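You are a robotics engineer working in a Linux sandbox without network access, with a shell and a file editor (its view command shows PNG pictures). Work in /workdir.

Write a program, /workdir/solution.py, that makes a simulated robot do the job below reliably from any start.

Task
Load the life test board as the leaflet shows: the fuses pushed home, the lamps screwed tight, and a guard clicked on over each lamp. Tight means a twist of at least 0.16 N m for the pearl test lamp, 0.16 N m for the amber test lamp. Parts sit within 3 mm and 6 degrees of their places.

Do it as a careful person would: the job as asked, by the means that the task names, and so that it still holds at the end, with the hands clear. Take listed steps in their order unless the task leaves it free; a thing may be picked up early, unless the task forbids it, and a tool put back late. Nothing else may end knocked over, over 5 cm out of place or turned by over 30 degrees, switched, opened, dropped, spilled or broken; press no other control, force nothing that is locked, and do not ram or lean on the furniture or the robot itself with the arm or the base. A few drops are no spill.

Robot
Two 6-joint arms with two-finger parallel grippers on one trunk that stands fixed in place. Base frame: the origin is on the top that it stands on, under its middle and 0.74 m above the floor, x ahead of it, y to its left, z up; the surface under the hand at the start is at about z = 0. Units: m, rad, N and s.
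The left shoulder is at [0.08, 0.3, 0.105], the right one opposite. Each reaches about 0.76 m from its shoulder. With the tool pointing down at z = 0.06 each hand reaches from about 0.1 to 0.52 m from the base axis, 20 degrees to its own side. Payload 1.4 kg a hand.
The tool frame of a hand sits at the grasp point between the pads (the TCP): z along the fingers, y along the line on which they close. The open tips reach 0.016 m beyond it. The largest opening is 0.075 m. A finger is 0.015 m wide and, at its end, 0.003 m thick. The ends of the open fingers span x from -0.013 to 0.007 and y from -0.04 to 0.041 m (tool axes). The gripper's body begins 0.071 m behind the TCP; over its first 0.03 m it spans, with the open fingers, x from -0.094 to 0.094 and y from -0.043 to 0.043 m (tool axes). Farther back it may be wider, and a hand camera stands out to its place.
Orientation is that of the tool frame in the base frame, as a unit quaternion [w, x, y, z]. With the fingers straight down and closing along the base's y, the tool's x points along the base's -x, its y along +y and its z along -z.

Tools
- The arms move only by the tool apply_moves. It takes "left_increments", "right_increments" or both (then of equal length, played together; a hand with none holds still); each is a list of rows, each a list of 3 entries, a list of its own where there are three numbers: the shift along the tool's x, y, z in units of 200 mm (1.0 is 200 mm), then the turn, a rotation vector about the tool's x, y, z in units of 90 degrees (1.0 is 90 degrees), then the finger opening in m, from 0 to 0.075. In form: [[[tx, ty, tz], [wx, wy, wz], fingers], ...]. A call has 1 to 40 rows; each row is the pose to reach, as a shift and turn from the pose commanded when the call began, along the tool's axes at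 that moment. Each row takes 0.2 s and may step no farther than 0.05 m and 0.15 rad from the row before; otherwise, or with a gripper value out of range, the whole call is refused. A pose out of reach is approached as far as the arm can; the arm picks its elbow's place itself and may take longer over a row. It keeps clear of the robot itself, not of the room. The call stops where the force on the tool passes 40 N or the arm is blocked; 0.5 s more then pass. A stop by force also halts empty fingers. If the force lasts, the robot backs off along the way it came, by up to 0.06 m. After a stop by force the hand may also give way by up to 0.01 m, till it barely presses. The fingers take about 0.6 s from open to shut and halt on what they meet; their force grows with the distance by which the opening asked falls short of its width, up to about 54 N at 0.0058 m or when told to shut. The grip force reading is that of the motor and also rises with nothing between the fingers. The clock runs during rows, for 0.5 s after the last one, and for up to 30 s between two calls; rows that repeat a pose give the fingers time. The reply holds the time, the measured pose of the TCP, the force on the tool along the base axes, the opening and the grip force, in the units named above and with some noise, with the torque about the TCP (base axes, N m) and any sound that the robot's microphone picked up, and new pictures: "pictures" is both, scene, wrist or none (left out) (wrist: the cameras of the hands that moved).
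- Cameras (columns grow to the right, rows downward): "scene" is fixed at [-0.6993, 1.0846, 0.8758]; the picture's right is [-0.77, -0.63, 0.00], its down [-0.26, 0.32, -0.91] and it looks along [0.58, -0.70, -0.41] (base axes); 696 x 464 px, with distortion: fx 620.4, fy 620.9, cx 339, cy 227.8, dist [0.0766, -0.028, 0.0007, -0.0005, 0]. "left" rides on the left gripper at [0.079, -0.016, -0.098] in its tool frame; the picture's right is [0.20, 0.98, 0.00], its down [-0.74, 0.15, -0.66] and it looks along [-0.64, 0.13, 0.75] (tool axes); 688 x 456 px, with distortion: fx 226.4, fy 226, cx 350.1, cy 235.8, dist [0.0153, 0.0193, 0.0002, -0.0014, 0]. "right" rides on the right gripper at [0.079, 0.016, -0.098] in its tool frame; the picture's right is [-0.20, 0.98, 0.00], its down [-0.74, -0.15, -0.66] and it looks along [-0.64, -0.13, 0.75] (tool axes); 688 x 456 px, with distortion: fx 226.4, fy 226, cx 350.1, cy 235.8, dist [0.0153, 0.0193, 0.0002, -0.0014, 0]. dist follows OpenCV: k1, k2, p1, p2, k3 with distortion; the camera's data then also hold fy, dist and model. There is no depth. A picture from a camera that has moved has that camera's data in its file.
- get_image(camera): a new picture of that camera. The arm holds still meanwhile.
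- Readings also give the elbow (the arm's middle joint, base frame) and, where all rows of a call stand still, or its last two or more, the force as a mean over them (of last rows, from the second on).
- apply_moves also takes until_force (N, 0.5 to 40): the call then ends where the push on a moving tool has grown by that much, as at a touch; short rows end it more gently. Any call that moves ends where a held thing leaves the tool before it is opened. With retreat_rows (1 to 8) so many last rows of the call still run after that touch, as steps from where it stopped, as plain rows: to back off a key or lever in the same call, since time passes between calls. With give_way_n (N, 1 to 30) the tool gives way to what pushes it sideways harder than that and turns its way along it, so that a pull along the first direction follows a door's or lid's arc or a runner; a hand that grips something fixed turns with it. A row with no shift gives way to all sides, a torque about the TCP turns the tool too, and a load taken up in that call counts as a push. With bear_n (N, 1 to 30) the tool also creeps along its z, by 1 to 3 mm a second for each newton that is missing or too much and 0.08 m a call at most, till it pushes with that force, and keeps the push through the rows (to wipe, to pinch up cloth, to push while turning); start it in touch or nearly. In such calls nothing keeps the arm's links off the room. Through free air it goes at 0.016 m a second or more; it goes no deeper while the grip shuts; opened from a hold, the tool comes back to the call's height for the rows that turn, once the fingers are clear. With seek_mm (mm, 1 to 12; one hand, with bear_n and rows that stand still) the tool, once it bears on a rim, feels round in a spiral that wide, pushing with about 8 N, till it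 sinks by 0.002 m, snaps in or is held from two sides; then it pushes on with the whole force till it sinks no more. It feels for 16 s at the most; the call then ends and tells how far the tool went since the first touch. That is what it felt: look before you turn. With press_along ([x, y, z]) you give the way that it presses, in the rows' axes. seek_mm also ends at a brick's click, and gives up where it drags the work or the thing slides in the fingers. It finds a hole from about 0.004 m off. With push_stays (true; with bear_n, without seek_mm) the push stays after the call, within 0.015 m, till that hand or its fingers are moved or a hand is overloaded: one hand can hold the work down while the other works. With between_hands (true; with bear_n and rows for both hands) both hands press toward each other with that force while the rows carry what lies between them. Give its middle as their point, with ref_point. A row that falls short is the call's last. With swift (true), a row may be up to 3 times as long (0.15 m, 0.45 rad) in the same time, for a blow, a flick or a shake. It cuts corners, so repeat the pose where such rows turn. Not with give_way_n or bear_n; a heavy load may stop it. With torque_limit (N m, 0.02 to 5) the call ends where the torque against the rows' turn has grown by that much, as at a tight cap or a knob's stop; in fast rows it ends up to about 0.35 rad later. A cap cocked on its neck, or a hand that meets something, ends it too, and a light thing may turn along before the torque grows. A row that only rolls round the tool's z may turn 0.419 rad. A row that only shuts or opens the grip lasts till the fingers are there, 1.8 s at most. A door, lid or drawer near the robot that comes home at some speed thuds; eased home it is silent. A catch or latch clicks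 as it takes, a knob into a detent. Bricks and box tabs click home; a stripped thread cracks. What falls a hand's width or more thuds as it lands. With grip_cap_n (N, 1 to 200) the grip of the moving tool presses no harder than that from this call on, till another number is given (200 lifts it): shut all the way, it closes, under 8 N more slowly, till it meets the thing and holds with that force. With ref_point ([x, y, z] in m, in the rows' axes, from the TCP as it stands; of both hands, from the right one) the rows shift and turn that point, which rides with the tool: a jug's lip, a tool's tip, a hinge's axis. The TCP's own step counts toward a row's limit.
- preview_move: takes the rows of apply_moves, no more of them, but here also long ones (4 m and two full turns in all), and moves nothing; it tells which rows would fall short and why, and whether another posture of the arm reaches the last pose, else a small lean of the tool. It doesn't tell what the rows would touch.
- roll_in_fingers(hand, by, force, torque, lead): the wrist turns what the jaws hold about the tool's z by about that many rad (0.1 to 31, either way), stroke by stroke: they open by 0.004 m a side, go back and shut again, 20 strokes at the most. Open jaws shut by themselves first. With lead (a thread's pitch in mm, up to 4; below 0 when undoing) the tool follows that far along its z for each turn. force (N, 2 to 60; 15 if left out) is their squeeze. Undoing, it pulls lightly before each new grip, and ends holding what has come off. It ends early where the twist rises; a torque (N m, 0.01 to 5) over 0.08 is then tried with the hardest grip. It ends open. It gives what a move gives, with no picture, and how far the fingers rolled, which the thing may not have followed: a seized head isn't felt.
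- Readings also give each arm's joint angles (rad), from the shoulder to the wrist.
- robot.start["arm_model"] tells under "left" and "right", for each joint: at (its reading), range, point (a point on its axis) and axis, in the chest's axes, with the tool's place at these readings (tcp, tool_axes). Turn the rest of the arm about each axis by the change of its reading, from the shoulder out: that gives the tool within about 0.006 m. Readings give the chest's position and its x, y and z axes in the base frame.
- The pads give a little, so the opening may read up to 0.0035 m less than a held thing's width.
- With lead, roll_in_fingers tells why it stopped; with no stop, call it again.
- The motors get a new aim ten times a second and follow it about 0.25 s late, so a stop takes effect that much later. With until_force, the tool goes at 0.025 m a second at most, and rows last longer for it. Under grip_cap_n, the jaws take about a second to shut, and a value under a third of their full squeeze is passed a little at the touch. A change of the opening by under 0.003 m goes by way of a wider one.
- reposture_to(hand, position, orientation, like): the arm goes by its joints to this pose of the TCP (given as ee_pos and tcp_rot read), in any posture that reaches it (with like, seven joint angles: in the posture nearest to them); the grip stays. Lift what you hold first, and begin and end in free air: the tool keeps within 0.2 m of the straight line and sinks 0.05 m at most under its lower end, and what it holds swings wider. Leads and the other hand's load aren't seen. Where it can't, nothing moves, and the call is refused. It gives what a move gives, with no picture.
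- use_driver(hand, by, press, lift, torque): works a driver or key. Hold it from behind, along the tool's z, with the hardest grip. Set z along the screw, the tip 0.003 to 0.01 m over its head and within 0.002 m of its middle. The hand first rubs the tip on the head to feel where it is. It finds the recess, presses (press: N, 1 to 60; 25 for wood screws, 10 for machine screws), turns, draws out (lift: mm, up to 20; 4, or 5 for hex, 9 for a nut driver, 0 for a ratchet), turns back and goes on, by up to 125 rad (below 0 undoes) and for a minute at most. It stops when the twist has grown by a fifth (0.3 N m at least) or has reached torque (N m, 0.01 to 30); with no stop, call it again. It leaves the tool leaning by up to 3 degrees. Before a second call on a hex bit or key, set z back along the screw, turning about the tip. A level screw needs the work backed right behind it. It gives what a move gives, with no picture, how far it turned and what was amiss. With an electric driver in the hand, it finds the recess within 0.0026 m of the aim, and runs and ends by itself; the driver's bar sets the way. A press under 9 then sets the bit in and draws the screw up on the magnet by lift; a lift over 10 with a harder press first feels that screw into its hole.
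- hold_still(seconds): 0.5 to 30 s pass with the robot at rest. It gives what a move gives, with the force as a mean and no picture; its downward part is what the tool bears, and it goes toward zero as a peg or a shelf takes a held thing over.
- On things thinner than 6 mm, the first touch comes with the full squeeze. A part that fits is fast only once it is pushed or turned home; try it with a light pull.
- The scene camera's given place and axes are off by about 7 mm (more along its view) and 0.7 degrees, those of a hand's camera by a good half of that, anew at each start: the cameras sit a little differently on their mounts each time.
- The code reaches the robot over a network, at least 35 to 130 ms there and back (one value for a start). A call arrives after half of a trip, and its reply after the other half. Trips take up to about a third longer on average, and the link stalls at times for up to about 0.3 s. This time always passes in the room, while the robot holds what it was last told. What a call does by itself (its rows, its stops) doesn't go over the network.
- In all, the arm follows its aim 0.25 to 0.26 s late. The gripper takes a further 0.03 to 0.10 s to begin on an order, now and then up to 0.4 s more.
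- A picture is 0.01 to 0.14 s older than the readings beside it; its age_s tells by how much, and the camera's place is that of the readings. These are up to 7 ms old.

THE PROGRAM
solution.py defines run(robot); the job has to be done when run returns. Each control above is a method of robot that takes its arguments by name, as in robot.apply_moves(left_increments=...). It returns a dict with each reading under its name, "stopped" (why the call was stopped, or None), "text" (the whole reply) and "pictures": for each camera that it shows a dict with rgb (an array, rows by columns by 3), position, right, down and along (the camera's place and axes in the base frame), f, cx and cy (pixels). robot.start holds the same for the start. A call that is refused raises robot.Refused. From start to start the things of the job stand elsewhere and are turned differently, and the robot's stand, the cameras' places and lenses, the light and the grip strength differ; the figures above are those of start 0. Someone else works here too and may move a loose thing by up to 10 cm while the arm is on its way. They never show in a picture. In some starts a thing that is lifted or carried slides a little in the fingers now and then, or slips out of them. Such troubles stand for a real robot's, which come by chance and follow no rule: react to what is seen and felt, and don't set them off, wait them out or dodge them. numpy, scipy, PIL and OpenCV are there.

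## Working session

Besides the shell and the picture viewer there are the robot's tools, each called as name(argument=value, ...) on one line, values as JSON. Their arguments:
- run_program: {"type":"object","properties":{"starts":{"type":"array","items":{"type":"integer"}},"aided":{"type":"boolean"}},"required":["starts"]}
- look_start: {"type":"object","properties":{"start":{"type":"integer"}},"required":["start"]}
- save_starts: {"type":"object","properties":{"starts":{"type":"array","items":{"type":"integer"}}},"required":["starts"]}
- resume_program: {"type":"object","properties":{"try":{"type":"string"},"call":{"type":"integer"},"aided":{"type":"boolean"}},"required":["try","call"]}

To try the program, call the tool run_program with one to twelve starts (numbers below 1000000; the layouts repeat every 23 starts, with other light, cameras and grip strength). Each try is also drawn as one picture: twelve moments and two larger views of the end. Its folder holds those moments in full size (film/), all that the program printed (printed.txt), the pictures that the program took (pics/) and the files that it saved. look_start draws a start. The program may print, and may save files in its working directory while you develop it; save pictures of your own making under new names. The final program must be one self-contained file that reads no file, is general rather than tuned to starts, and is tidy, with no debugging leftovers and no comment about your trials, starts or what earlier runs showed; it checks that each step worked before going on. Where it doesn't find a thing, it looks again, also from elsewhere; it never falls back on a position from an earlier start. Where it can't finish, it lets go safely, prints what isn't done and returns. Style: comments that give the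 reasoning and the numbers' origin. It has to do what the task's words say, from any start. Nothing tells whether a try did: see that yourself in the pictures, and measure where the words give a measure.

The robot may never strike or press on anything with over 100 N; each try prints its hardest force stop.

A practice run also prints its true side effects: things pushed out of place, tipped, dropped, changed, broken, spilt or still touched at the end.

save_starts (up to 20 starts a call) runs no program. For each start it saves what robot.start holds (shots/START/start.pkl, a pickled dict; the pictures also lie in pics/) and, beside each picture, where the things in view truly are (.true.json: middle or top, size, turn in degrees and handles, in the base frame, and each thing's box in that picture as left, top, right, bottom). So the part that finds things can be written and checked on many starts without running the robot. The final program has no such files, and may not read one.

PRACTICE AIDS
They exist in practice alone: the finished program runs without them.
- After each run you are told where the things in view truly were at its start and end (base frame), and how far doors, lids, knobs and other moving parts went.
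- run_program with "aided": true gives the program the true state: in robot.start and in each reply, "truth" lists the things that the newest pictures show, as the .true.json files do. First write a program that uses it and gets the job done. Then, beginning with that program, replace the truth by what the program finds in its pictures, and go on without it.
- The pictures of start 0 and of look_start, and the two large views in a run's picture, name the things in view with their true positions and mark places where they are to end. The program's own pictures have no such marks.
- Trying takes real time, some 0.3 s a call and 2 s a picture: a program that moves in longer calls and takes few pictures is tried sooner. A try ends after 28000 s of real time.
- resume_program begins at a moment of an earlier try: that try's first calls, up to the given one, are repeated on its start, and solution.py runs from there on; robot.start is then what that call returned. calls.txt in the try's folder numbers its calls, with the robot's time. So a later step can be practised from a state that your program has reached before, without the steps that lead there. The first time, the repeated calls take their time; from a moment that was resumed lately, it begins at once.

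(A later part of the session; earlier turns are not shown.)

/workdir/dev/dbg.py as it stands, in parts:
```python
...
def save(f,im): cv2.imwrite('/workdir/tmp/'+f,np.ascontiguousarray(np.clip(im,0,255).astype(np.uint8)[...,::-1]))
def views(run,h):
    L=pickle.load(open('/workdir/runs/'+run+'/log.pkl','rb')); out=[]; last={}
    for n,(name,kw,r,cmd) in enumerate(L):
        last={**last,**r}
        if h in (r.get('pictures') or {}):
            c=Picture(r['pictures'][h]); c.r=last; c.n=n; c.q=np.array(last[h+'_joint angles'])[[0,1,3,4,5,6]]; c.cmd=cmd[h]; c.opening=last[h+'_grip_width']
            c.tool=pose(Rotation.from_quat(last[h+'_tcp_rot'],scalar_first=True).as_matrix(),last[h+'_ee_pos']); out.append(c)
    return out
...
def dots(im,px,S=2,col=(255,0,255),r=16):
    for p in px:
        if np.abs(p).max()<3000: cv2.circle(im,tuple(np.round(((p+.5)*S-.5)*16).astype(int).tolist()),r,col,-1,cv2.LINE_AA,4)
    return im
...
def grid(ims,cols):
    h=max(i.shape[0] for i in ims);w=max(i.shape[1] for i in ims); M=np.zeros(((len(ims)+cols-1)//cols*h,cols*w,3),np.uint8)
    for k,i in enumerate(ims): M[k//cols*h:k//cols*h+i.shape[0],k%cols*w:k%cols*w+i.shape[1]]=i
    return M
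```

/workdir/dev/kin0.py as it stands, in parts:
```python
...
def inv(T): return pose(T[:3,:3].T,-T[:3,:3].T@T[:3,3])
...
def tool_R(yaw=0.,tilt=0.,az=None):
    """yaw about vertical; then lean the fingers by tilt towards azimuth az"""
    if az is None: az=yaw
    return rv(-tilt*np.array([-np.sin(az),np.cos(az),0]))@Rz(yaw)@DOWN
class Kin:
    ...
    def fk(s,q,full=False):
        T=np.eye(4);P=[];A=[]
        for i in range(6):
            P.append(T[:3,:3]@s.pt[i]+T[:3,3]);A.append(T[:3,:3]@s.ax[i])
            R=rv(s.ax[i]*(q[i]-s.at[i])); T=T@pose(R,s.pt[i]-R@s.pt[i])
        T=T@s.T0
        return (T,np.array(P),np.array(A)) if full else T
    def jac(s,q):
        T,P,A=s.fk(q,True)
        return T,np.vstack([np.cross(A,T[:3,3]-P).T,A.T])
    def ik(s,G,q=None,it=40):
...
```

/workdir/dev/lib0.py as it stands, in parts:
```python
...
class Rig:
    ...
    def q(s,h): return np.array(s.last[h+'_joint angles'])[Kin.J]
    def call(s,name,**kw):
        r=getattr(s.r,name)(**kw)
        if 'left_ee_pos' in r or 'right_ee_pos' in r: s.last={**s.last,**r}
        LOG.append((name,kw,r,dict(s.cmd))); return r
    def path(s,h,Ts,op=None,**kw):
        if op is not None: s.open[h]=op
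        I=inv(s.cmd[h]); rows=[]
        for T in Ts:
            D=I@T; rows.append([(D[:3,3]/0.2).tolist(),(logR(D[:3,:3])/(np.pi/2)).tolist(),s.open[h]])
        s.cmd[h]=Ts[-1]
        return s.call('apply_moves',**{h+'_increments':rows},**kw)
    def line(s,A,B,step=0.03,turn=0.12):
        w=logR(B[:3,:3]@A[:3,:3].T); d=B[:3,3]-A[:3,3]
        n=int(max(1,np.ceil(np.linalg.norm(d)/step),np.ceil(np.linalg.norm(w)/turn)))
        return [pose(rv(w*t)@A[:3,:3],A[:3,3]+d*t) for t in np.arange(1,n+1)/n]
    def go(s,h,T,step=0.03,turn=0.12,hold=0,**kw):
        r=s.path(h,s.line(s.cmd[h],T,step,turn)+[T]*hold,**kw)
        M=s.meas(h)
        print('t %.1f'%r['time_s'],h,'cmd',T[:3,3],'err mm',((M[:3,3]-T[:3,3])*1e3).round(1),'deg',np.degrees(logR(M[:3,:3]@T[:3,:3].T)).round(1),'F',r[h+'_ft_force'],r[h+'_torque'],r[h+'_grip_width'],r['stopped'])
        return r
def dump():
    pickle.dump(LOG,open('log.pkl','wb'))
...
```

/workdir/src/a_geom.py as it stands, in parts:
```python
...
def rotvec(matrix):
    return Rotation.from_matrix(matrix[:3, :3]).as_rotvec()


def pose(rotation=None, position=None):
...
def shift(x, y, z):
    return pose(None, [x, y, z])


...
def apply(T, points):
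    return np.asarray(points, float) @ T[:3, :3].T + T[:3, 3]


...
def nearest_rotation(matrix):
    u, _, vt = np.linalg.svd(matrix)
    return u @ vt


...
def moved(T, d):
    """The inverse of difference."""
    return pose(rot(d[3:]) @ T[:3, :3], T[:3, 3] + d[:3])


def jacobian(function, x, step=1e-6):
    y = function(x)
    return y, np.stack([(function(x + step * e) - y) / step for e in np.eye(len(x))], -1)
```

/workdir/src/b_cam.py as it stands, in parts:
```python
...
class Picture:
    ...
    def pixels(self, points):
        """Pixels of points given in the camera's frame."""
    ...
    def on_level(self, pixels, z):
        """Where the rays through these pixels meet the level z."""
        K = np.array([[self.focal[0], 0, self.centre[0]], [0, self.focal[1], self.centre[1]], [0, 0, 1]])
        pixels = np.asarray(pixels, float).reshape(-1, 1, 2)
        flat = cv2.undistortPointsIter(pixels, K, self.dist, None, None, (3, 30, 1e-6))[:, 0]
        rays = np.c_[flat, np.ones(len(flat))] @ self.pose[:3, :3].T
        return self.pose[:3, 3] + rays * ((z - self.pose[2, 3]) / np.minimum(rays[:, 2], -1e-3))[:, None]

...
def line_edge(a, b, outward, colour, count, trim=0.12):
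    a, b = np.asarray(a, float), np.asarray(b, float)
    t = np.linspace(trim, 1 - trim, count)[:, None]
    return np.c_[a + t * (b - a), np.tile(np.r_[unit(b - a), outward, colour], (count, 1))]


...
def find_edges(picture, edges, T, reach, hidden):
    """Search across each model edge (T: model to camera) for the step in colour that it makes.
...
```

```bash
cd /workdir/dev; python3 - <<'E'
from dbg import *
ims=[]
for h in HANDS:
    V=views('005_start11',h)
    A=np.median([p.rgb for p in V if p.opening>0.07],0)
    for im in (A,V[3].rgb):
        x=255*(im[170:400,130:570]/255)**0.55
        ims.append(cv2.resize(x,None,fx=2.2,fy=2.2,interpolation=cv2.INTER_CUBIC).clip(0,255))
save('a.png',grid(ims,2))
E
```

```text
(no output)
```

View /workdir/tmp/a.png

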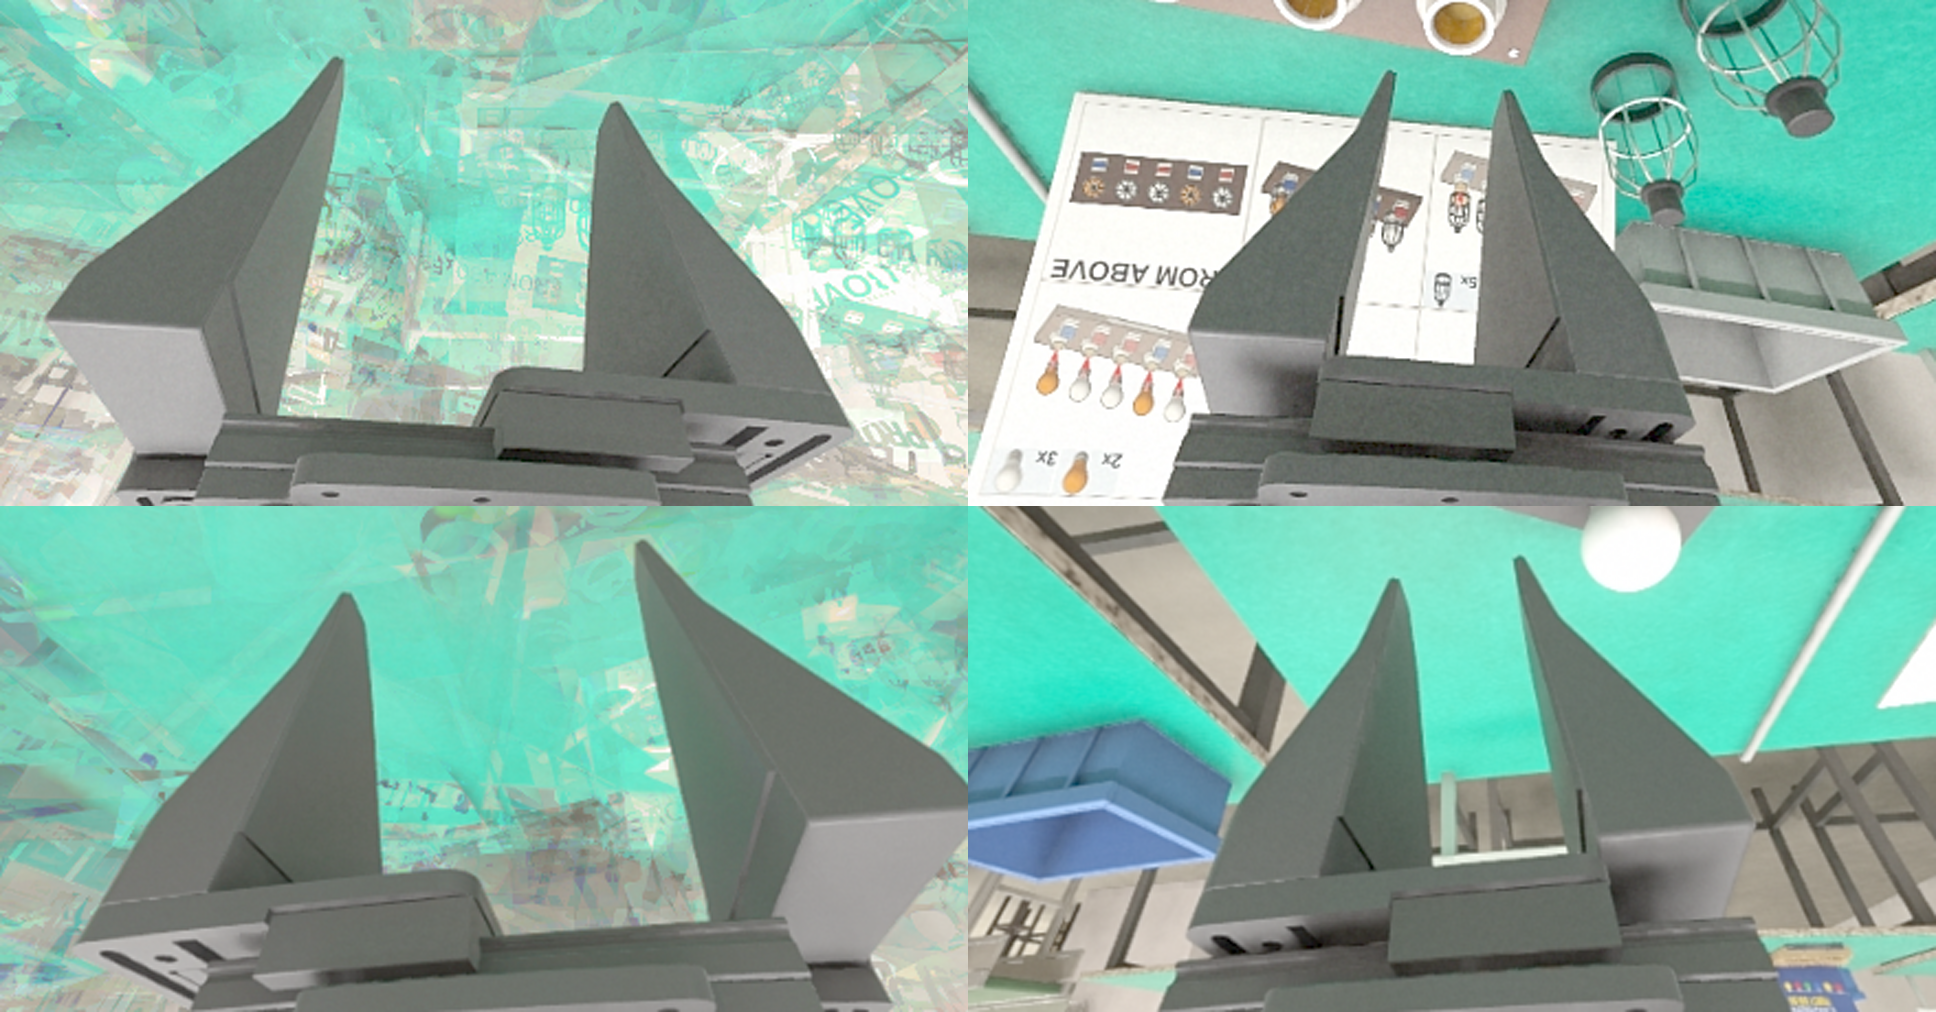

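save_starts(starts=[26,27,28,29,30,31,32,33,34,35,36,37,38,39,40,41,42,43,44,45])

```text
shots/26: start.pkl, pics/000_scene.true.json, pics/000_right.true.json, pics/000_left.true.json
shots/27: start.pkl, pics/000_scene.true.json, pics/000_right.true.json, pics/000_left.true.json
shots/28: start.pkl, pics/000_scene.true.json, pics/000_right.true.json, pics/000_left.true.json
shots/29: start.pkl, pics/000_scene.true.json, pics/000_right.true.json, pics/000_left.true.json
shots/30: start.pkl, pics/000_scene.true.json, pics/000_right.true.json, pics/000_left.true.json
shots/31: start.pkl, pics/000_scene.true.json, pics/000_right.true.json, pics/000_left.true.json
shots/32: start.pkl, pics/000_scene.true.json, pics/000_right.true.json, pics/000_left.true.json
shots/33: start.pkl, pics/000_scene.true.json, pics/000_right.true.json, pics/000_left.true.json
shots/34: start.pkl, pics/000_scene.true.json, pics/000_right.true.json, pics/000_left.true.json
shots/35: start.pkl, pics/000_scene.true.json, pics/000_right.true.json, pics/000_left.true.json
shots/36: start.pkl, pics/000_scene.true.json, pics/000_right.true.json, pics/000_left.true.json
shots/37: start.pkl, pics/000_scene.true.json, pics/000_right.true.json, pics/000_left.true.json
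shots/38: start.pkl, pics/000_scene.true.json, pics/000_right.true.json, pics/000_left.true.json
start 39: the simulator could not run this start; take another
shots/40: start.pkl, pics/000_scene.true.json, pics/000_right.true.json, pics/000_left.true.json
shots/41: start.pkl, pics/000_scene.true.json, pics/000_right.true.json, pics/000_left.true.json
shots/42: start.pkl, pics/000_scene.true.json, pics/000_right.true.json, pics/000_left.true.json
shots/43: start.pkl, pics/000_scene.true.json, pics/000_right.true.json, pics/000_left.true.json
shots/44: start.pkl, pics/000_scene.true.json, pics/000_right.true.json, pics/000_left.true.json
shots/45: start.pkl, pics/000_scene.true.json, pics/000_right.true.json, pics/000_left.true.json
```

save_starts(starts=[46,47,48,49,50,51,52,53,54,55,56,57,58,59,60,61,62,63,64,65])

```text
shots/46: start.pkl, pics/000_scene.true.json, pics/000_right.true.json, pics/000_left.true.json
shots/47: start.pkl, pics/000_scene.true.json, pics/000_right.true.json, pics/000_left.true.json
shots/48: start.pkl, pics/000_scene.true.json, pics/000_right.true.json, pics/000_left.true.json
shots/49: start.pkl, pics/000_scene.true.json, pics/000_right.true.json, pics/000_left.true.json
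shots/50: start.pkl, pics/000_scene.true.json, pics/000_right.true.json, pics/000_left.true.json
shots/51: start.pkl, pics/000_scene.true.json, pics/000_right.true.json, pics/000_left.true.json
shots/52: start.pkl, pics/000_scene.true.json, pics/000_right.true.json, pics/000_left.true.json
shots/53: start.pkl, pics/000_scene.true.json, pics/000_right.true.json, pics/000_left.true.json
shots/54: start.pkl, pics/000_scene.true.json, pics/000_right.true.json, pics/000_left.true.json
shots/55: start.pkl, pics/000_scene.true.json, pics/000_right.true.json, pics/000_left.true.json
shots/56: start.pkl, pics/000_scene.true.json, pics/000_right.true.json, pics/000_left.true.json
shots/57: start.pkl, pics/000_scene.true.json, pics/000_right.true.json, pics/000_left.true.json
shots/58: start.pkl, pics/000_scene.true.json, pics/000_right.true.json, pics/000_left.true.json
shots/59: start.pkl, pics/000_scene.true.json, pics/000_right.true.json, pics/000_left.true.json
shots/60: start.pkl, pics/000_scene.true.json, pics/000_right.true.json, pics/000_left.true.json
shots/61: start.pkl, pics/000_scene.true.json, pics/000_right.true.json, pics/000_left.true.json
start 62: the simulator could not run this start; take another
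shots/63: start.pkl, pics/000_scene.true.json, pics/000_right.true.json, pics/000_left.true.json
shots/64: start.pkl, pics/000_scene.true.json, pics/000_right.true.json, pics/000_left.true.json
shots/65: start.pkl, pics/000_scene.true.json, pics/000_right.true.json, pics/000_left.true.json
```

```bash
cd /workdir/dev; python3 - <<'E'
from dbg import *
Ms={h:[] for h in HANDS}
for s in range(66):
    d=pickle.load(open(f'../shots/{s}/start.pkl','rb'))
    for h in HANDS:
        p=Picture(d['pictures'][h]); m=d['arm_model'][h]
        T=pose(nearest_rotation(np.array(m['tool_axes']).T),np.array(m['tcp'])+[0,0,.105]); M=inv(T)@p.read
        Ms[h].append(np.r_[M[:3,3],rotvec(M)])
for h in HANDS: print(h,np.mean(Ms[h],0),np.std(Ms[h],0))
V=views('005_start11','right'); p=V[1]; M=inv(p.tool)@p.read
def bp(pts,y):
    px=np.array([[130+X/2.2,170+(Y-506)/2.2] for X,Y in pts])
    Q=pose(np.array([[0,0,1],[1,0,0],[0,1,0.]])) if y<0 else pose(np.array([[0,0,-1],[1,0,0],[0,-1,0.]]))
    p.pose=Q@M; return apply(inv(Q),p.on_level(px,-abs(y)))*1e3
print(bp([(346,594),(352,598),(365,625),(375,730),(382,870),(335,640),(300,730),(240,830),(210,888)],-.0375).round(1))
print(bp([(641,541),(637,545),(636,575),(665,720),(712,918),(665,610),(775,768),(808,825)],.0375).round(1))
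for v in V[:8]: print((inv(v.tool)@v.read)[:3,3])
E
```

```text
Traceback (most recent call last):
  File "<stdin>", line 4, in <module>
FileNotFoundError: [Errno 2] No such file or directory: '../shots/39/start.pkl'
```

```bash
cd /workdir/dev; python3 - <<'E'
from dbg import *
Ms={h:[] for h in HANDS}
for f in glob.glob('../shots/*/start.pkl'):
    d=pickle.load(open(f,'rb'))
    for h in HANDS:
        p=Picture(d['pictures'][h]); m=d['arm_model'][h]
        T=pose(nearest_rotation(np.array(m['tool_axes']).T),np.array(m['tcp'])+[0,0,.105]); M=inv(T)@p.read
        Ms[h].append(np.r_[M[:3,3],rotvec(M)])
for h in HANDS: print(h,np.mean(Ms[h],0),np.std(Ms[h],0))
V=views('005_start11','right'); p=V[1]; M=inv(p.tool)@p.read
def bp(pts,y):
    px=np.array([[130+X/2.2,170+(Y-506)/2.2] for X,Y in pts])
    Q=pose(np.array([[0,0,1],[1,0,0],[0,1,0.]])) if y<0 else pose(np.array([[0,0,-1],[1,0,0],[0,-1,0.]]))
    p.pose=Q@M; return apply(inv(Q),p.on_level(px,-abs(y)))*1e3
print(bp([(346,594),(352,598),(365,625),(375,730),(382,870),(335,640),(300,730),(240,830),(210,888)],-.0375).round(1)[:,::2].tolist())
print(bp([(641,541),(637,545),(636,575),(665,720),(712,918),(665,610),(775,768),(808,825)],.0375).round(1)[:,::2].tolist())
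for v in V[:8]: print((inv(v.tool)@v.read)[:3,3])
E
```

```text
left [ 0.0787 -0.0163 -0.0979 -0.5995 -0.488   1.3038] [0.0005 0.0004 0.0004 0.001  0.0011 0.0009]
right [ 0.0784  0.0162 -0.0987 -0.5149 -0.6325  1.6899] [0.0009 0.001  0.0002 0.001  0.0012 0.0009]
[[8.4, 18.6], [5.2, 21.1], [-5.2, 21.4], [-25.8, -3.1], [-47.0, -35.0], [6.2, 0.8], [7.2, -30.1], [12.9, -55.9], [14.1, -65.7]]
[[26.8, -11.7], [24.0, -8.3], [16.0, -7.2], [-3.2, -31.9], [-20.4, -63.0], [22.9, -29.1], [32.1, -68.4], [32.4, -74.8]]
[ 0.0796  0.0175 -0.099 ]
[ 0.0795  0.0172 -0.099 ]
[ 0.0795  0.0172 -0.0988]
[ 0.0795  0.0173 -0.0988]
[ 0.079   0.0173 -0.0991]
[ 0.0795  0.0176 -0.0986]
[ 0.0782  0.0178 -0.0987]
[ 0.0775  0.0172 -0.0989]
```

```bash
cd /workdir/dev; cat > ba_fing.py <<'E'
from dbg import *
from kin0 import Kin
NOM={'left':pose(rot([-0.5995,-0.488,1.3038]),[0.0785,-0.0162,-0.0983]),'right':pose(rot([-0.5149,-0.6325,1.6899]),[0.0785,0.0162,-0.0983])}
V=views('005_start11','right'); p=V[1]
def ray(pts,M):
    px=np.array([[130+X/2.2,170+(Y-506)/2.2] for X,Y in pts]); p.pose=pose(np.diag([1,-1,-1.]))@M
    return (p.on_level(px,-1)-p.pose[:3,3])*[1,-1,-1]
def bp(pts,y,M):
    d=ray(pts,M); return M[:3,3]+d*((y-M[1,3])/d[:,1])[:,None]
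best=min(np.arange(-.008,.008,.0001),key=lambda e:np.abs(bp([(365,625)],-.0375,shift(0,e,0)@NOM['right'])-bp([(636,575)],.0375,shift(0,e,0)@NOM['right']))[0,::2].sum())
M=shift(0,best,0)@NOM['right']; print(best)
A=bp([(346,594),(352,598),(365,625),(375,730),(382,870),(335,640),(300,730),(240,830),(210,888)],-.0375,M);print((A*1e3).round(1)[:,::2].tolist())
B=bp([(641,541),(637,545),(636,575),(665,720),(712,918),(665,610),(775,768),(808,825)],.0375,M);print((B*1e3).round(1)[:,::2].tolist())
N=np.vstack([A[[0,5,6,7,8]],B[[0,5,6,7]]]); k,c=np.polyfit(N[:,2],N[:,0],1)
for pts in ([(340,597),(300,665),(230,750),(165,825),(105,905)],[(648,543),(693,608),(820,688),(945,762),(975,810)]):
    d=ray(pts,M); t=(c+k*M[2,3]-M[0,3])/(d[:,0]-k*d[:,2]); print(((M[:3,3]+d*t[:,None])*1e3).round(1).tolist())
E
python3 ba_fing.py
```

```text
-0.003200000000000029
[[12.9, 9.9], [9.9, 12.3], [0.3, 12.5], [-18.8, -10.0], [-38.4, -39.4], [10.8, -6.4], [11.7, -34.9], [16.9, -58.7], [18.1, -67.7]]
[[14.6, 7.4], [11.1, 11.5], [1.4, 12.8], [-21.6, -17.3], [-42.1, -54.9], [9.9, -13.8], [21.2, -61.4], [21.6, -69.2]]
[[10.6, -40.8, 12.8], [13.7, -41.8, -17.4], [16.2, -46.8, -41.7], [17.8, -50.4, -56.7], [19.0, -51.6, -68.8]]
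[[10.6, 40.4, 12.4], [13.9, 41.2, -19.5], [16.7, 50.9, -46.0], [18.2, 56.8, -61.0], [18.9, 55.2, -67.5]]
```

```bash
cd /workdir/dev; cat >> ba_fing.py <<'E'
def stereo(a,b,s):
    da=ray(a,M); db=ray([(x-968,y) for x,y in b],M); out=[]
    for u,v in zip(da,db):
        t=np.linalg.lstsq(np.c_[u,-v],np.array([0,s*0.0225,0]),rcond=None)[0]; out.append(M[:3,3]+t[0]*u-[0,s*.0375,0])
    return np.array(out)
OA=stereo([(340,597),(300,665),(230,750),(165,825),(105,905)],[(1390,580),(1355,650),(1300,727),(1243,802),(1195,890)],-1)
OB=stereo([(648,543),(693,608),(820,688),(945,762),(975,810)],[(1524,558),(1560,620),(1645,697),(1725,768),(1750,815)],1)
print((OA*1e3).round(1).tolist(),(OB*1e3).round(1).tolist())
# lines: (side, outward y sign, vertices)
L=[[-1,-1,OA],[1,1,OB],[-1,1,A[[1,2,3,4]]+[0,.0375,0]],[1,-1,B[[1,2,3,4]]-[0,.0375,0]]]
X0=np.concatenate([l[2].ravel() for l in L]); X0=np.r_[X0,(OA[0]+L[2][2][0])/2+[0,0,.001],(OB[0]+L[3][2][0])/2+[0,0,.001]]
def model(X,op,h):
    E=[];k=0
    for s,o,v in L:
        v=X[k:k+v.size].reshape(-1,3)+[0,s*op/2,0]; k+=v.size
        if o!=s and s*(s*op/2-0.016)<0.008: continue
        if o!=s and op<0.01: continue
        for a,b in zip(v,v[1:]): E.append(line_edge(a,b,[0,o,0],DARK,5,0.15))
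    for s in(-1,1):
        if op>0.01: E.append(np.tile(np.r_[X[k:k+3]+[0,s*op/2,0],0,1,0,.7,0,.7,DARK],(3,1)))
        k+=3
    E=np.vstack(E)
    if h=='left': E[:,[1,4,7]]*=-1
    return E
groups=[]
for s in (1,2,4,5,9,11):
    for h in HANDS: groups.append([h,[v for v in views(f'005_start{s}',h)[:8]],np.zeros(6)])
for f in sorted(glob.glob('../shots/*/start.pkl')):
    if int(f.split('/')[2]) in (1,2,4,5,9,11): continue
    d=pickle.load(open(f,'rb'))
    for h in HANDS:
        p=Picture(d['pictures'][h]); p.opening=d[h+'_grip_width']; p.rgb=p.rgb.astype(np.uint8); groups.append([h,[p],np.zeros(6)])
_s=Picture.sample; Picture.sample=lambda self,px,image=None:_s(self,px,image).astype(np.float32)
X=X0.copy(); sig=np.r_[[.003]*3,[.005]*3]
for g in groups:
    h,ps,_=g; p=ps[0]
    fs=[Fit(p,lambda e:model(X,p.opening,h),lambda x:inv(moved(NOM[h],x)),sig,(12,8,5,3),start=np.r_[d,0,0,0]) for d in np.vstack([np.zeros(3),np.eye(3)*.004,-np.eye(3)*.004])]
    g[2]=max(fs,key=lambda f:f.score).x
for it,reach in enumerate([5,4,3,3,2,2,2]):
    n=len(X); H=np.zeros((n+6*len(groups),)*2); b=np.zeros(len(H)); allr=[]; cache={}
    for gi,(h,ps,x) in enumerate(groups):
        ix=np.r_[np.arange(n),n+6*gi+np.arange(6)]
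        for p in ps:
            key=(round(p.opening,4),h)
            if key not in cache: cache[key]=(model(X,*key),jacobian(lambda X:model(X,*key)[:,:3],X)[1])
            E,dP=cache[key]; T=inv(moved(NOM[h],x)); _,ok,at,nr=find_edges(p,E,T,reach,None)
            f=lambda P,T:((p.pixels(apply(T,P))-at[ok])*nr[ok]).sum(1)
            r,Jp=jacobian(lambda d:f(E[ok,:3]+d,T),np.zeros(3)); _,Jx=jacobian(lambda x:f(E[ok,:3],inv(moved(NOM[h],x))),x)
            J=np.c_[np.einsum('ni,nik->nk',Jp,dP[ok]),Jx]; w=1/(1+(r/(reach*.25))**2)**2/.5**2
            H[np.ix_(ix,ix)]+=J.T@(J*w[:,None]); b[ix]+=J.T@(w*r); allr.append(r)
        H[ix[-6:],ix[-6:]]+=sig**-2; b[ix[-6:]]+=x*sig**-2
    H[np.arange(n),np.arange(n)]+=1/.004**2
    d=-np.linalg.solve(H,b); X+=d[:n]
    for gi,g in enumerate(groups): g[2]=g[2]+d[n+6*gi:][:6]
    xs=np.array([g[2] for g in groups]); print(np.median(np.abs(np.concatenate(allr))),xs.mean(0),xs.std(0))
for h in HANDS: xs=np.array([g[2] for g in groups if g[0]==h]); print(h,xs.mean(0),xs.std(0),np.abs(xs).max(0)); print(np.std(xs[:,:3]@NOM[h][:3,:3],0))
print((X.reshape(-1,3)*1e3).round(1).tolist())
pickle.dump((X,[(g[0],g[2]) for g in groups]),open('../tmp/fing.pkl','wb'))
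for g in groups[:12]: print(g[0],NOM[g[0]][:3,:3].T@g[2][:3]*1e3,g[2][3:]/DEG)
ims=[]
for g,i in ((groups[4],0),(groups[5],2),(groups[6],3),(groups[7],4)):
    p=g[1][i]; ims.append(dots(big(p),p.pixels(apply(inv(moved(NOM[g[0]],g[2])),model(X,p.opening,g[0])[:,:3])))[340:800,200:1150])
save('a.png',grid(ims,2))
E
time python3 ba_fing.py | tail -n +6
```

```text
[[12.3, -1.9, 10.0], [5.8, -11.0, -7.6], [7.7, -17.5, -33.9], [4.3, -27.0, -47.4], [2.3, -32.2, -60.5]] [[11.3, 2.6, 11.2], [3.6, 8.2, -6.9], [9.5, 17.8, -39.9], [12.6, 23.4, -57.5], [7.7, 25.7, -61.7]]
0.6774910231940797 [ 0.0003  0.     -0.0002 -0.0012  0.     -0.0009] [0.0034 0.0024 0.0036 0.0034 0.0029 0.003 ]
0.17594594806220168 [-0.     -0.0001 -0.     -0.0018 -0.     -0.0012] [0.0033 0.0024 0.0037 0.0036 0.0031 0.0032]
0.09740931517707796 [-0.     -0.0001 -0.     -0.0019 -0.     -0.0013] [0.0033 0.0024 0.0037 0.0036 0.0031 0.0033]
0.08798966935638425 [-0.     -0.0001  0.     -0.0019  0.     -0.0013] [0.0033 0.0024 0.0037 0.0037 0.0031 0.0033]
0.08285874258626143 [-0.     -0.0001  0.     -0.0018  0.     -0.0012] [0.0033 0.0024 0.0037 0.0037 0.003  0.0032]
0.07972492686614248 [-0.     -0.0001  0.     -0.0018  0.     -0.0011] [0.0033 0.0024 0.0037 0.0037 0.003  0.0032]
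0.07840554155405938 [-0.     -0.0001  0.     -0.0018  0.     -0.0011] [0.0033 0.0024 0.0037 0.0037 0.003  0.0032]
left [ 0.0005 -0.0001 -0.0006 -0.0018  0.0001 -0.0012] [0.0034 0.0023 0.0035 0.0039 0.003  0.0033] [0.0088 0.0054 0.0078 0.0118 0.0068 0.0086]
[0.0023 0.0024 0.0042]
right [-0.0006 -0.0001  0.0006 -0.0018 -0.0001 -0.0011] [0.0031 0.0025 0.0038 0.0034 0.003  0.0031] [0.0074 0.0062 0.0101 0.0098 0.0072 0.0083]
[0.0025 0.0019 0.0046]
[[6.4, -2.8, 12.3], [6.5, -7.0, -12.1], [6.6, -15.3, -32.1], [6.4, -22.5, -49.0], [1.8, -27.5, -65.0], [6.1, 3.5, 13.6], [6.4, 7.9, -12.2], [6.5, 19.4, -39.8], [6.3, 25.6, -54.3], [6.2, 25.6, -60.2], [10.0, -0.1, 15.5], [-4.4, 0.3, 15.2], [-17.8, 0.2, 0.9], [-47.7, -1.7, -32.9], [11.6, 0.9, 16.3], [-4.6, 0.5, 15.6], [-17.3, 0.5, 1.1], [-58.8, 3.3, -44.8], [6.0, -1.0, 15.3], [6.4, 1.3, 14.5]]
left [ 5.0743  0.1467 -0.4709] [-0.0075  0.1402 -0.0295]
right [ 1.1796 -1.2087  3.2957] [ 0.1123 -0.0596 -0.3344]
left [0.539  1.4665 6.4629] [-0.2386  0.3366 -0.0258]
right [ 1.7675 -0.7282  1.7322] [-0.1214  0.4115  0.1322]
left [1.5466 4.1321 5.8675] [-0.3497  0.1438 -0.4918]
right [-1.0657 -4.884   6.9453] [-0.1884  0.1502 -0.1264]
left [-1.4611  2.2915 -7.4363] [-0.2922  0.2923 -0.1642]
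right [1.8604 0.3096 6.6824] [-0.5595  0.3067 -0.3862]
left [-0.9105  3.0716 -3.886 ] [0.0003 0.2448 0.0127]
right [ 1.8609 -2.7703  0.7399] [-0.1174 -0.0266  0.1133]
left [ 0.7397 -1.1397 -3.9024] [-0.676  -0.1362  0.3839]
right [-1.3001  3.6032  4.1829] [ 0.0399  0.1134 -0.1073]
real	0m23.682s
user	0m22.328s
sys	0m1.469s
```

View /workdir/tmp/a.png

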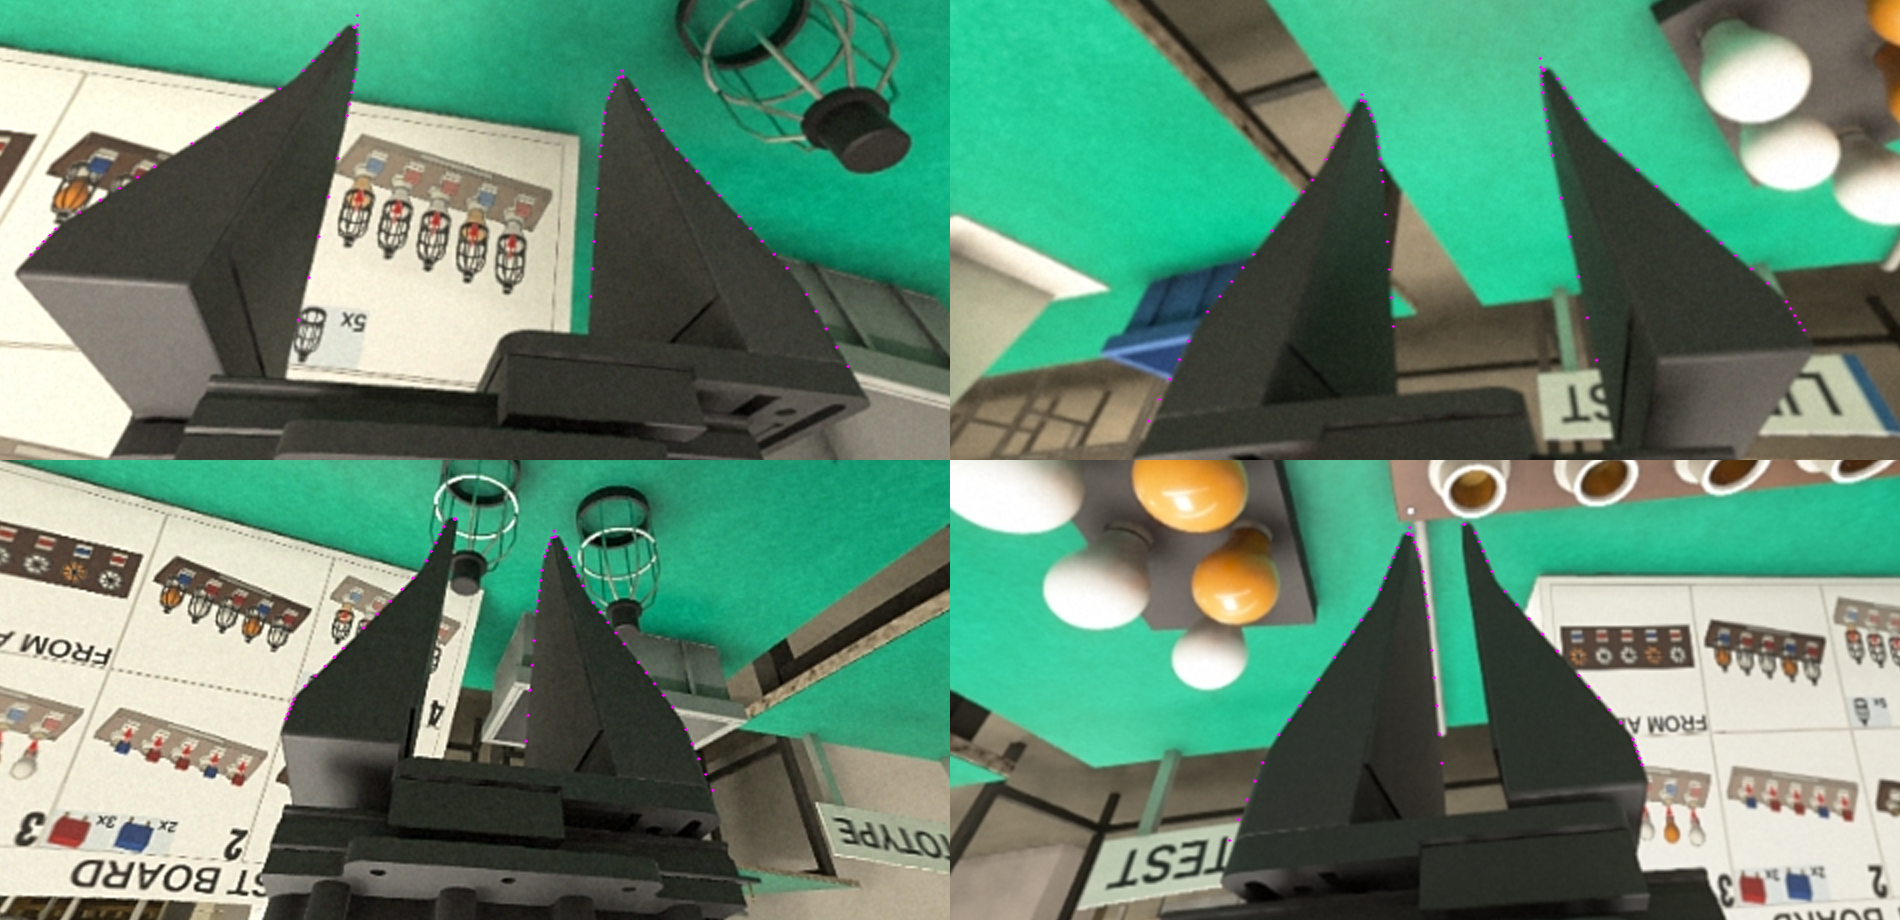

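```bash
cd /workdir; cat > dev/e3.py <<'E'
def main(g):
    D=np.radians
    h='right';k=g.k[h]
    T=pose(tool_R(0,0),[0.30,-0.2,0.125])
    g.go(h,pose(tool_R(0,D(5)),[0.38,-0.28,0.15]))
    g.go(h,T)
    q0,m=k.ik(T,g.q(h))
    for j in range(6):
        for d in [.03,.035,.04,.03,.02,.015,.01,.005,0,-.005,0.005,.015,.02,0]:
            g.path(h,[k.fk(q0+d*np.eye(6)[j])])
    g.path(h,[k.fk(q0+0.02)])
    for i in range(4): g.call('hold_still',seconds=1)
    g.path(h,[k.fk(q0-0.01)])
    for i in range(4): g.path(h,[k.fk(q0-0.01)]*5)
    rng=np.random.default_rng(0)
    for i in range(40):
        g.path(h,g.line(g.cmd[h],k.fk(q0+rng.uniform(-1,1,6)*.025),step=0.01 if i%2 else 0.05))
E
cat dev/kin0.py dev/lib0.py dev/e3.py > solution.py
```

```text
(no output)
```

run_program(starts=[1])

```text
start 1: the program ran to its end; ended at 121 s after 136 calls; force stops 0; side effects: none; picture: runs/008_start1/film.png
truly, at the start (base frame, m): red fuse middle [0.139, -0.059, 0.023], turned -82.0 degrees; blue fuse middle [0.153, -0.154, 0.023], turned -82.0 degrees; red fuse middle [0.146, -0.106, 0.023], turned -82.0 degrees; red fuse middle [0.159, -0.201, 0.023], turned -82.0 degrees; blue fuse middle [0.132, -0.011, 0.023], turned -82.0 degrees; pearl test lamp middle [0.345, -0.453, 0.049], turned -72.0 degrees; amber test lamp middle [0.251, -0.403, 0.049], turned -72.0 degrees; pearl test lamp middle [0.405, -0.394, 0.049], turned -72.0 degrees; pearl test lamp middle [0.273, -0.476, 0.049], turned -72.0 degrees; amber test lamp middle [0.322, -0.381, 0.049], turned -72.0 degrees; wire guard middle [0.159, 0.269, 0.057], turned -108.0 degrees; wire guard middle [0.106, 0.109, 0.057], turned -64.0 degrees; wire guard middle [0.369, 0.305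, 0.057], turned -70.0 degrees; wire guard middle [0.216, 0.161, 0.057], turned -123.0 degrees; wire guard middle [0.26, 0.269, 0.057], turned -97.0 degrees; lamp holding block middle [0.333, -0.417, 0.012], turned -72.0 degrees
truly, at the end (base frame, m): red fuse middle [0.139, -0.059, 0.023], turned -82.0 degrees; blue fuse middle [0.153, -0.154, 0.023], turned -82.0 degrees; red fuse middle [0.146, -0.106, 0.023], turned -82.0 degrees; red fuse middle [0.159, -0.201, 0.023], turned -82.0 degrees; blue fuse middle [0.132, -0.011, 0.023], turned -82.0 degrees; pearl test lamp middle [0.345, -0.453, 0.049], turned -72.0 degrees; amber test lamp middle [0.251, -0.403, 0.049], turned -72.0 degrees; pearl test lamp middle [0.405, -0.394, 0.049], turned -72.0 degrees; pearl test lamp middle [0.273, -0.476, 0.049], turned -72.0 degrees; amber test lamp middle [0.322, -0.381, 0.049], turned -72.0 degrees; wire guard middle [0.159, 0.269, 0.057], turned -108.0 degrees; wire guard middle [0.106, 0.109, 0.057], turned -64.0 degrees; wire guard middle [0.369, 0.305, 0.057], turned -70.0 degrees; wire guard middle [0.216, 0.161, 0.057], turned -123.0 degrees; wire guard middle [0.26, 0.269, 0.057], turned -97.0 degrees; fuse holding strip middle [0.146, -0.106, 0.009], turned -82.0 degrees
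t 1.0 right cmd [ 0.38 -0.28  0.15] err mm [-1.7 -1.7  0. ] deg [0.4 1.  0.6] F [1.9, 0.2, 1.9] [-0.01, -0.01, 0.03] 0.075 None
t 2.4 right cmd [ 0.3   -0.2    0.125] err mm [ 0.4 -4.9 -1.1] deg [-0.2  1.4  1.4] F [2.8, 0.9, 0.8] [-0.02, -0.02, 0.06] 0.075 None
```

```bash
cd /workdir/dev; python3 - <<'E'
from kin0 import *
import glob
L=pickle.load(open(sorted(glob.glob('../runs/*'))[-1]+'/log.pkl','rb'))
h='right';k=Kin(L[0][2],h)
q0=k.ik(L[2][3][h])[0]
Q=np.array([np.array(l[2][h+'_joint angles'])[Kin.J] for l in L]); C=np.array([k.ik(l[3][h],q0)[0] for l in L])
I=lambda v:np.round(v*1e3).astype(int)
for j in range(6):
    s=slice(3+14*j,17+14*j); print(j,I(C[s,j]-q0[j]),'\n ',I(Q[s,j]-q0[j]),' others',I(np.ptp(Q[s],axis=0)))
for i in range(87,117): print(L[i][0][:4],I(C[i]-q0),I(Q[i]-Q[i-1]),I(C[i]-Q[i]),L[i][2][h+'_ee_pos'],((k.fk(Q[i])[:3,3]-L[i][2][h+'_ee_pos'])*1e3).round(1))
E
```

```text
0 [30 35 40 30 20 15 10  5  0 -5  5 15 20  0] 
  [19 22 28 26 22 22 17 12  8  3  7  8 10  7]  others [25  5  9  8  1 11]
1 [30 35 40 30 20 15 10  5  0 -5  5 15 20  0] 
  [14 16 30 30 28 28 28 24 23 16 16 16 16 16]  others [ 2 16  2  1  1  1]
2 [30 35 40 30 20 15 10  5  0 -5  5 15 20  0] 
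  [21 27 35 34 34 32 27 21 14  6  6  7  9  9]  others [ 2  2 29  1  1  1]
3 [30 35 40 30 20 15 10  5  0 -5  5 15 20  0] 
  [10 25 25 25 24 24 20 17 13 10 10 10 11 10]  others [ 2  0  2 15  1  1]
4 [30 35 40 30 20 15 10  5  0 -5  5 15 20  0] 
  [12 22 29 31 29 24 22 19 12  5  5  9  9  7]  others [ 2  2  1  5 26  0]
5 [30 35 40 30 20 15 10  5  0 -5  5 15 20  0] 
  [12 19 24 28 26 26 26 19 17 12 10 12 12 10]  others [ 2  1  2  1  0 18]
appl [20 20 20 20 20 20] [5 1 0 5 2 0] [10 10 16 12 11 10] [0.2969, -0.1992, 0.1219] [-0.  -0.2 -0. ]
hold [20 20 20 20 20 20] [2 0 3 0 0 0] [ 8 10 13 12 11 10] [0.2962, -0.1992, 0.1211] [-0.2  0.   0.1]
hold [20 20 20 20 20 20] [0 0 0 0 0 0] [ 8 10 13 12 11 10] [0.296, -0.1991, 0.121] [-0.  -0.1  0.2]
hold [20 20 20 20 20 20] [0 0 0 0 0 0] [ 8 10 13 12 11 10] [0.2959, -0.1991, 0.1209] [ 0.1 -0.1  0.3]
hold [20 20 20 20 20 20] [0 0 0 0 0 0] [ 8 10 13 12 11 10] [0.2957, -0.1991, 0.1208] [ 0.3 -0.1  0.4]
appl [-10 -10 -10 -10 -10 -10] [-9 -1  0 -7 -6 -3] [-13 -19 -17 -11 -13 -17] [0.2982, -0.2002, 0.1215] [-0.1  0.3 -0.3]
appl [-10 -10 -10 -10 -10 -10] [-2 -2  0 -4 -1 -4] [-11 -17 -17  -7 -12 -13] [0.299, -0.2, 0.1215] [ 0.1 -0.1  0.1]
appl [-10 -10 -10 -10 -10 -10] [ 0  0 -1  0  0  0] [-11 -17 -16  -7 -12 -13] [0.2991, -0.2, 0.1216] [ 0.3 -0.   0.2]
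appl [-10 -10 -10 -10 -10 -10] [0 0 0 0 0 0] [-11 -17 -16  -7 -12 -13] [0.2993, -0.2001, 0.1218] [ 0.1  0.1 -0. ]
appl [-10 -10 -10 -10 -10 -10] [-1  0  0  0  0  0] [-10 -17 -16  -7 -12 -13] [0.2994, -0.2001, 0.1219] [ 0.1 -0.2 -0.1]
appl [  7 -12 -23 -24  16  21] [ 5  0 -9 -8  3  5] [  1 -19 -20 -13  11  12] [0.3029, -0.198, 0.1233] [ 0.1  0.1 -0. ]
appl [  5  11   2  22  16 -25] [  2   0   0  14   2 -14] [ -2   4   5  19   9 -19] [0.2999, -0.1999, 0.1239] [-0.1  0.4 -0.1]
appl [ 18 -23  11 -16  18   2] [ 0 -9  3 -6  0 -3] [ 10 -22  11 -13  11  11] [0.3001, -0.1997, 0.1252] [ 0.2  0.2 -0.1]
appl [-10  -4 -24 -19   9   7] [-9 -2  0 -7  0  3] [ -9   0 -24  -9   1  13] [0.3027, -0.201, 0.125] [0.  0.  0.3]
appl [ 6 -6 25 24  9  8] [ 5  0 14 13  0  2] [ 2 -2 11 21  2 11] [0.2962, -0.2022, 0.123] [-0.1  0.3 -0.1]
appl [  9  -6 -18  11   1  -9] [  0   0 -12   7  -2  -2] [  6  -2 -20   1  -4  -4] [0.2972, -0.2012, 0.1258] [-0.1 -0.  -0.1]
appl [-1 19 22 -7  4 -9] [-2  4 11 -4  0  2] [ -2  19   8 -13  -2  -5] [0.296, -0.2024, 0.1226] [-0.2  0.3 -0.3]
appl [  5  -8  -5  20 -14   6] [  2  -2  -2   4 -10   0] [  1  -7 -17  10  -9  10] [0.2946, -0.2005, 0.1233] [-0.1  0.2  0.3]
appl [-21  17  14 -13  19 -22] [-10   2   0  -7  10  -3] [-14  16   3 -16  14 -16] [0.2977, -0.2038, 0.1225] [-0.   0.   0.1]
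appl [ -8 -17  -2  15 -13 -22] [ 0 -2  0  3 -7 -4] [ -2 -16 -14   9 -12 -12] [0.2965, -0.2033, 0.1232] [0.1 0.2 0.1]
appl [ -5 -15 -20   4 -10   9] [  3   0 -16  -2  -2   7] [ -1 -13 -16   0  -6  12] [0.3001, -0.2008, 0.1266] [0.2 0.5 0. ]
appl [-15  22  -7 -20   6  21] [ -5   4   0 -14   2  11] [ -7  20  -2 -10   8  14] [0.3041, -0.2004, 0.1251] [ 0.1  0.2 -0. ]
appl [-3 23  0 -4  6 25] [ 5  3  0 -1  0  5] [ 1 17  5  7  8 12] [0.3044, -0.199, 0.1243] [-0.4  0.3 -0. ]
appl [22 -2 13  0  1 14] [19 -2  9  1  0  0] [ 7 -5  9 10  3  2] [0.2999, -0.1948, 0.1226] [-0.2 -0.1  0.3]
appl [ -4  12  11  22 -19  11] [-7  2  2 14 -5  0] [-13   6   4  18 -12  -1] [0.2964, -0.1969, 0.123] [ 0.1 -0.2 -0.3]
appl [ 21  23 -24  18  24  23] [  4   4 -13   7  12   0] [  9  14 -17   7  19  10] [0.2982, -0.1976, 0.1245] [0.1 0.1 0.1]
appl [-18  24  19  16  -1 -13] [-18   0  14  -1   4 -11] [-12  14  12   6 -10 -15] [0.297, -0.2037, 0.1215] [ 0.3 -0.3  0.1]
appl [ 15  21 -12   2  -3  22] [14  0  0 -2 -6  6] [  7  12 -19  -6  -6  14] [0.2959, -0.1995, 0.1214] [0.1 0.2 0.2]
appl [-23  12   6 -24  11 -24] [-19   0   0 -18   2  -9] [-12   2  -2 -14   6 -23] [0.3018, -0.2032, 0.1209] [ 0.3  0.1 -0.2]
appl [ 13   1  21 -22  17 -22] [12 -2  0 -3  2 -9] [ 11  -7  14  -9  10 -11] [0.3012, -0.2006, 0.121] [ 0.5 -0.1  0.1]
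```

```bash
cd /workdir/dev; python3 - <<'E'
from kin0 import *
import glob
for run,h in [('008_start1','right'),('004_start1','right'),('005_start9','left'),('005_start4','right')]:
    L=pickle.load(open('../runs/'+run+'/log.pkl','rb')); k=Kin(L[0][2],h); L=[l for l in L if h+'_ee_pos' in l[2]]
    Q=np.array([np.array(l[2][h+'_joint angles'])[Kin.J] for l in L]); C=np.array([k.ik(l[3][h],q)[0] for l,q in zip(L,Q)])
    tau=np.array([k.jac(q)[1].T@np.r_[l[2][h+'_ft_force'],l[2][h+'_torque']] for l,q in zip(L,Q)])
    print(run,[ (np.polyfit((C-Q)[:,j],-tau[:,j],1).round(2).tolist(),np.corrcoef((C-Q)[:,j],-tau[:,j])[0,1].round(2).item()) for j in range(6)])
for run in sorted(glob.glob('../runs/005*')):
  L=pickle.load(open(run+'/log.pkl','rb'))
  for h in ('left','right'):
    k=Kin(L[0][2],h)
    Q=np.array([np.array(l[2][h+'_joint angles'])[Kin.J] for l in L]); C=np.array([k.ik(l[3][h],q)[0] for l,q in zip(L,Q)])
    d=np.diff(Q,axis=0); S=(C-Q)[1:]
    print(run[-8:],h[0],[ (int(np.median(S[d[:,j]>0.03,j])*1e3),int(np.median(S[d[:,j]<-0.03,j])*1e3)) for j in range(6)])
E
```

```text
008_start1 [([7.97, 0.02], 0.39), ([3.49, -0.02], 0.2), ([24.65, 0.12], 0.71), ([-1.52, 0.1], -0.06), ([0.45, -0.0], 0.04), ([1.63, -0.0], 0.42)]
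004_start1 [([4.28, 0.02], 0.23), ([-12.03, -0.01], -0.76), ([35.43, 0.15], 0.93), ([-11.54, 0.05], -0.65), ([7.73, -0.03], 0.62), ([1.0, 0.01], 0.49)]
005_start9 [([1.8, 0.03], 0.08), ([-6.46, -0.18], -0.28), ([26.21, 0.11], 0.85), ([0.92, -0.07], 0.03), ([2.05, -0.03], 0.27), ([0.62, 0.02], 0.21)]
005_start4 [([12.19, -0.04], 0.54), ([-15.84, -0.15], -0.65), ([31.09, 0.14], 0.89), ([15.55, 0.17], 0.5), ([0.54, 0.05], 0.04), ([1.14, -0.01], 0.33)]
5_start1 l [(4, -9), (17, -10), (8, -25), (11, 4), (14, -22), (17, -24)]
5_start1 r [(6, -8), (16, -13), (6, -20), (13, -11), (24, -14), (19, -18)]
_start11 l [(3, -5), (19, -13), (6, -21), (10, 16), (7, -18), (19, -21)]
_start11 r [(4, -2), (11, -17), (13, -17), (7, -8), (22, -13), (20, -13)]
5_start2 l [(4, -1), (16, -11), (9, -17), (10, 0), (9, -19), (22, -21)]
5_start2 r [(11, -4), (12, -13), (12, -19), (11, -7), (26, -14), (23, -21)]
5_start4 l [(4, -8), (16, -12), (9, -24), (10, 10), (11, -19), (21, -19)]
5_start4 r [(8, -8), (11, -13), (13, -17), (11, -13), (24, -16), (19, -18)]
5_start5 l [(1, -4), (15, -10), (9, -21), (8, 6), (8, -20), (22, -22)]
5_start5 r [(4, -5), (9, -13), (14, -15), (11, -13), (28, -14), (19, -21)]
5_start9 l [(6, -3), (8, -12), (11, -22), (17, 5), (9, -20), (18, -20)]
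5_start9 r [(6, -3), (9, -14), (18, -20), (7, -16), (28, -14), (20, -18)]
```

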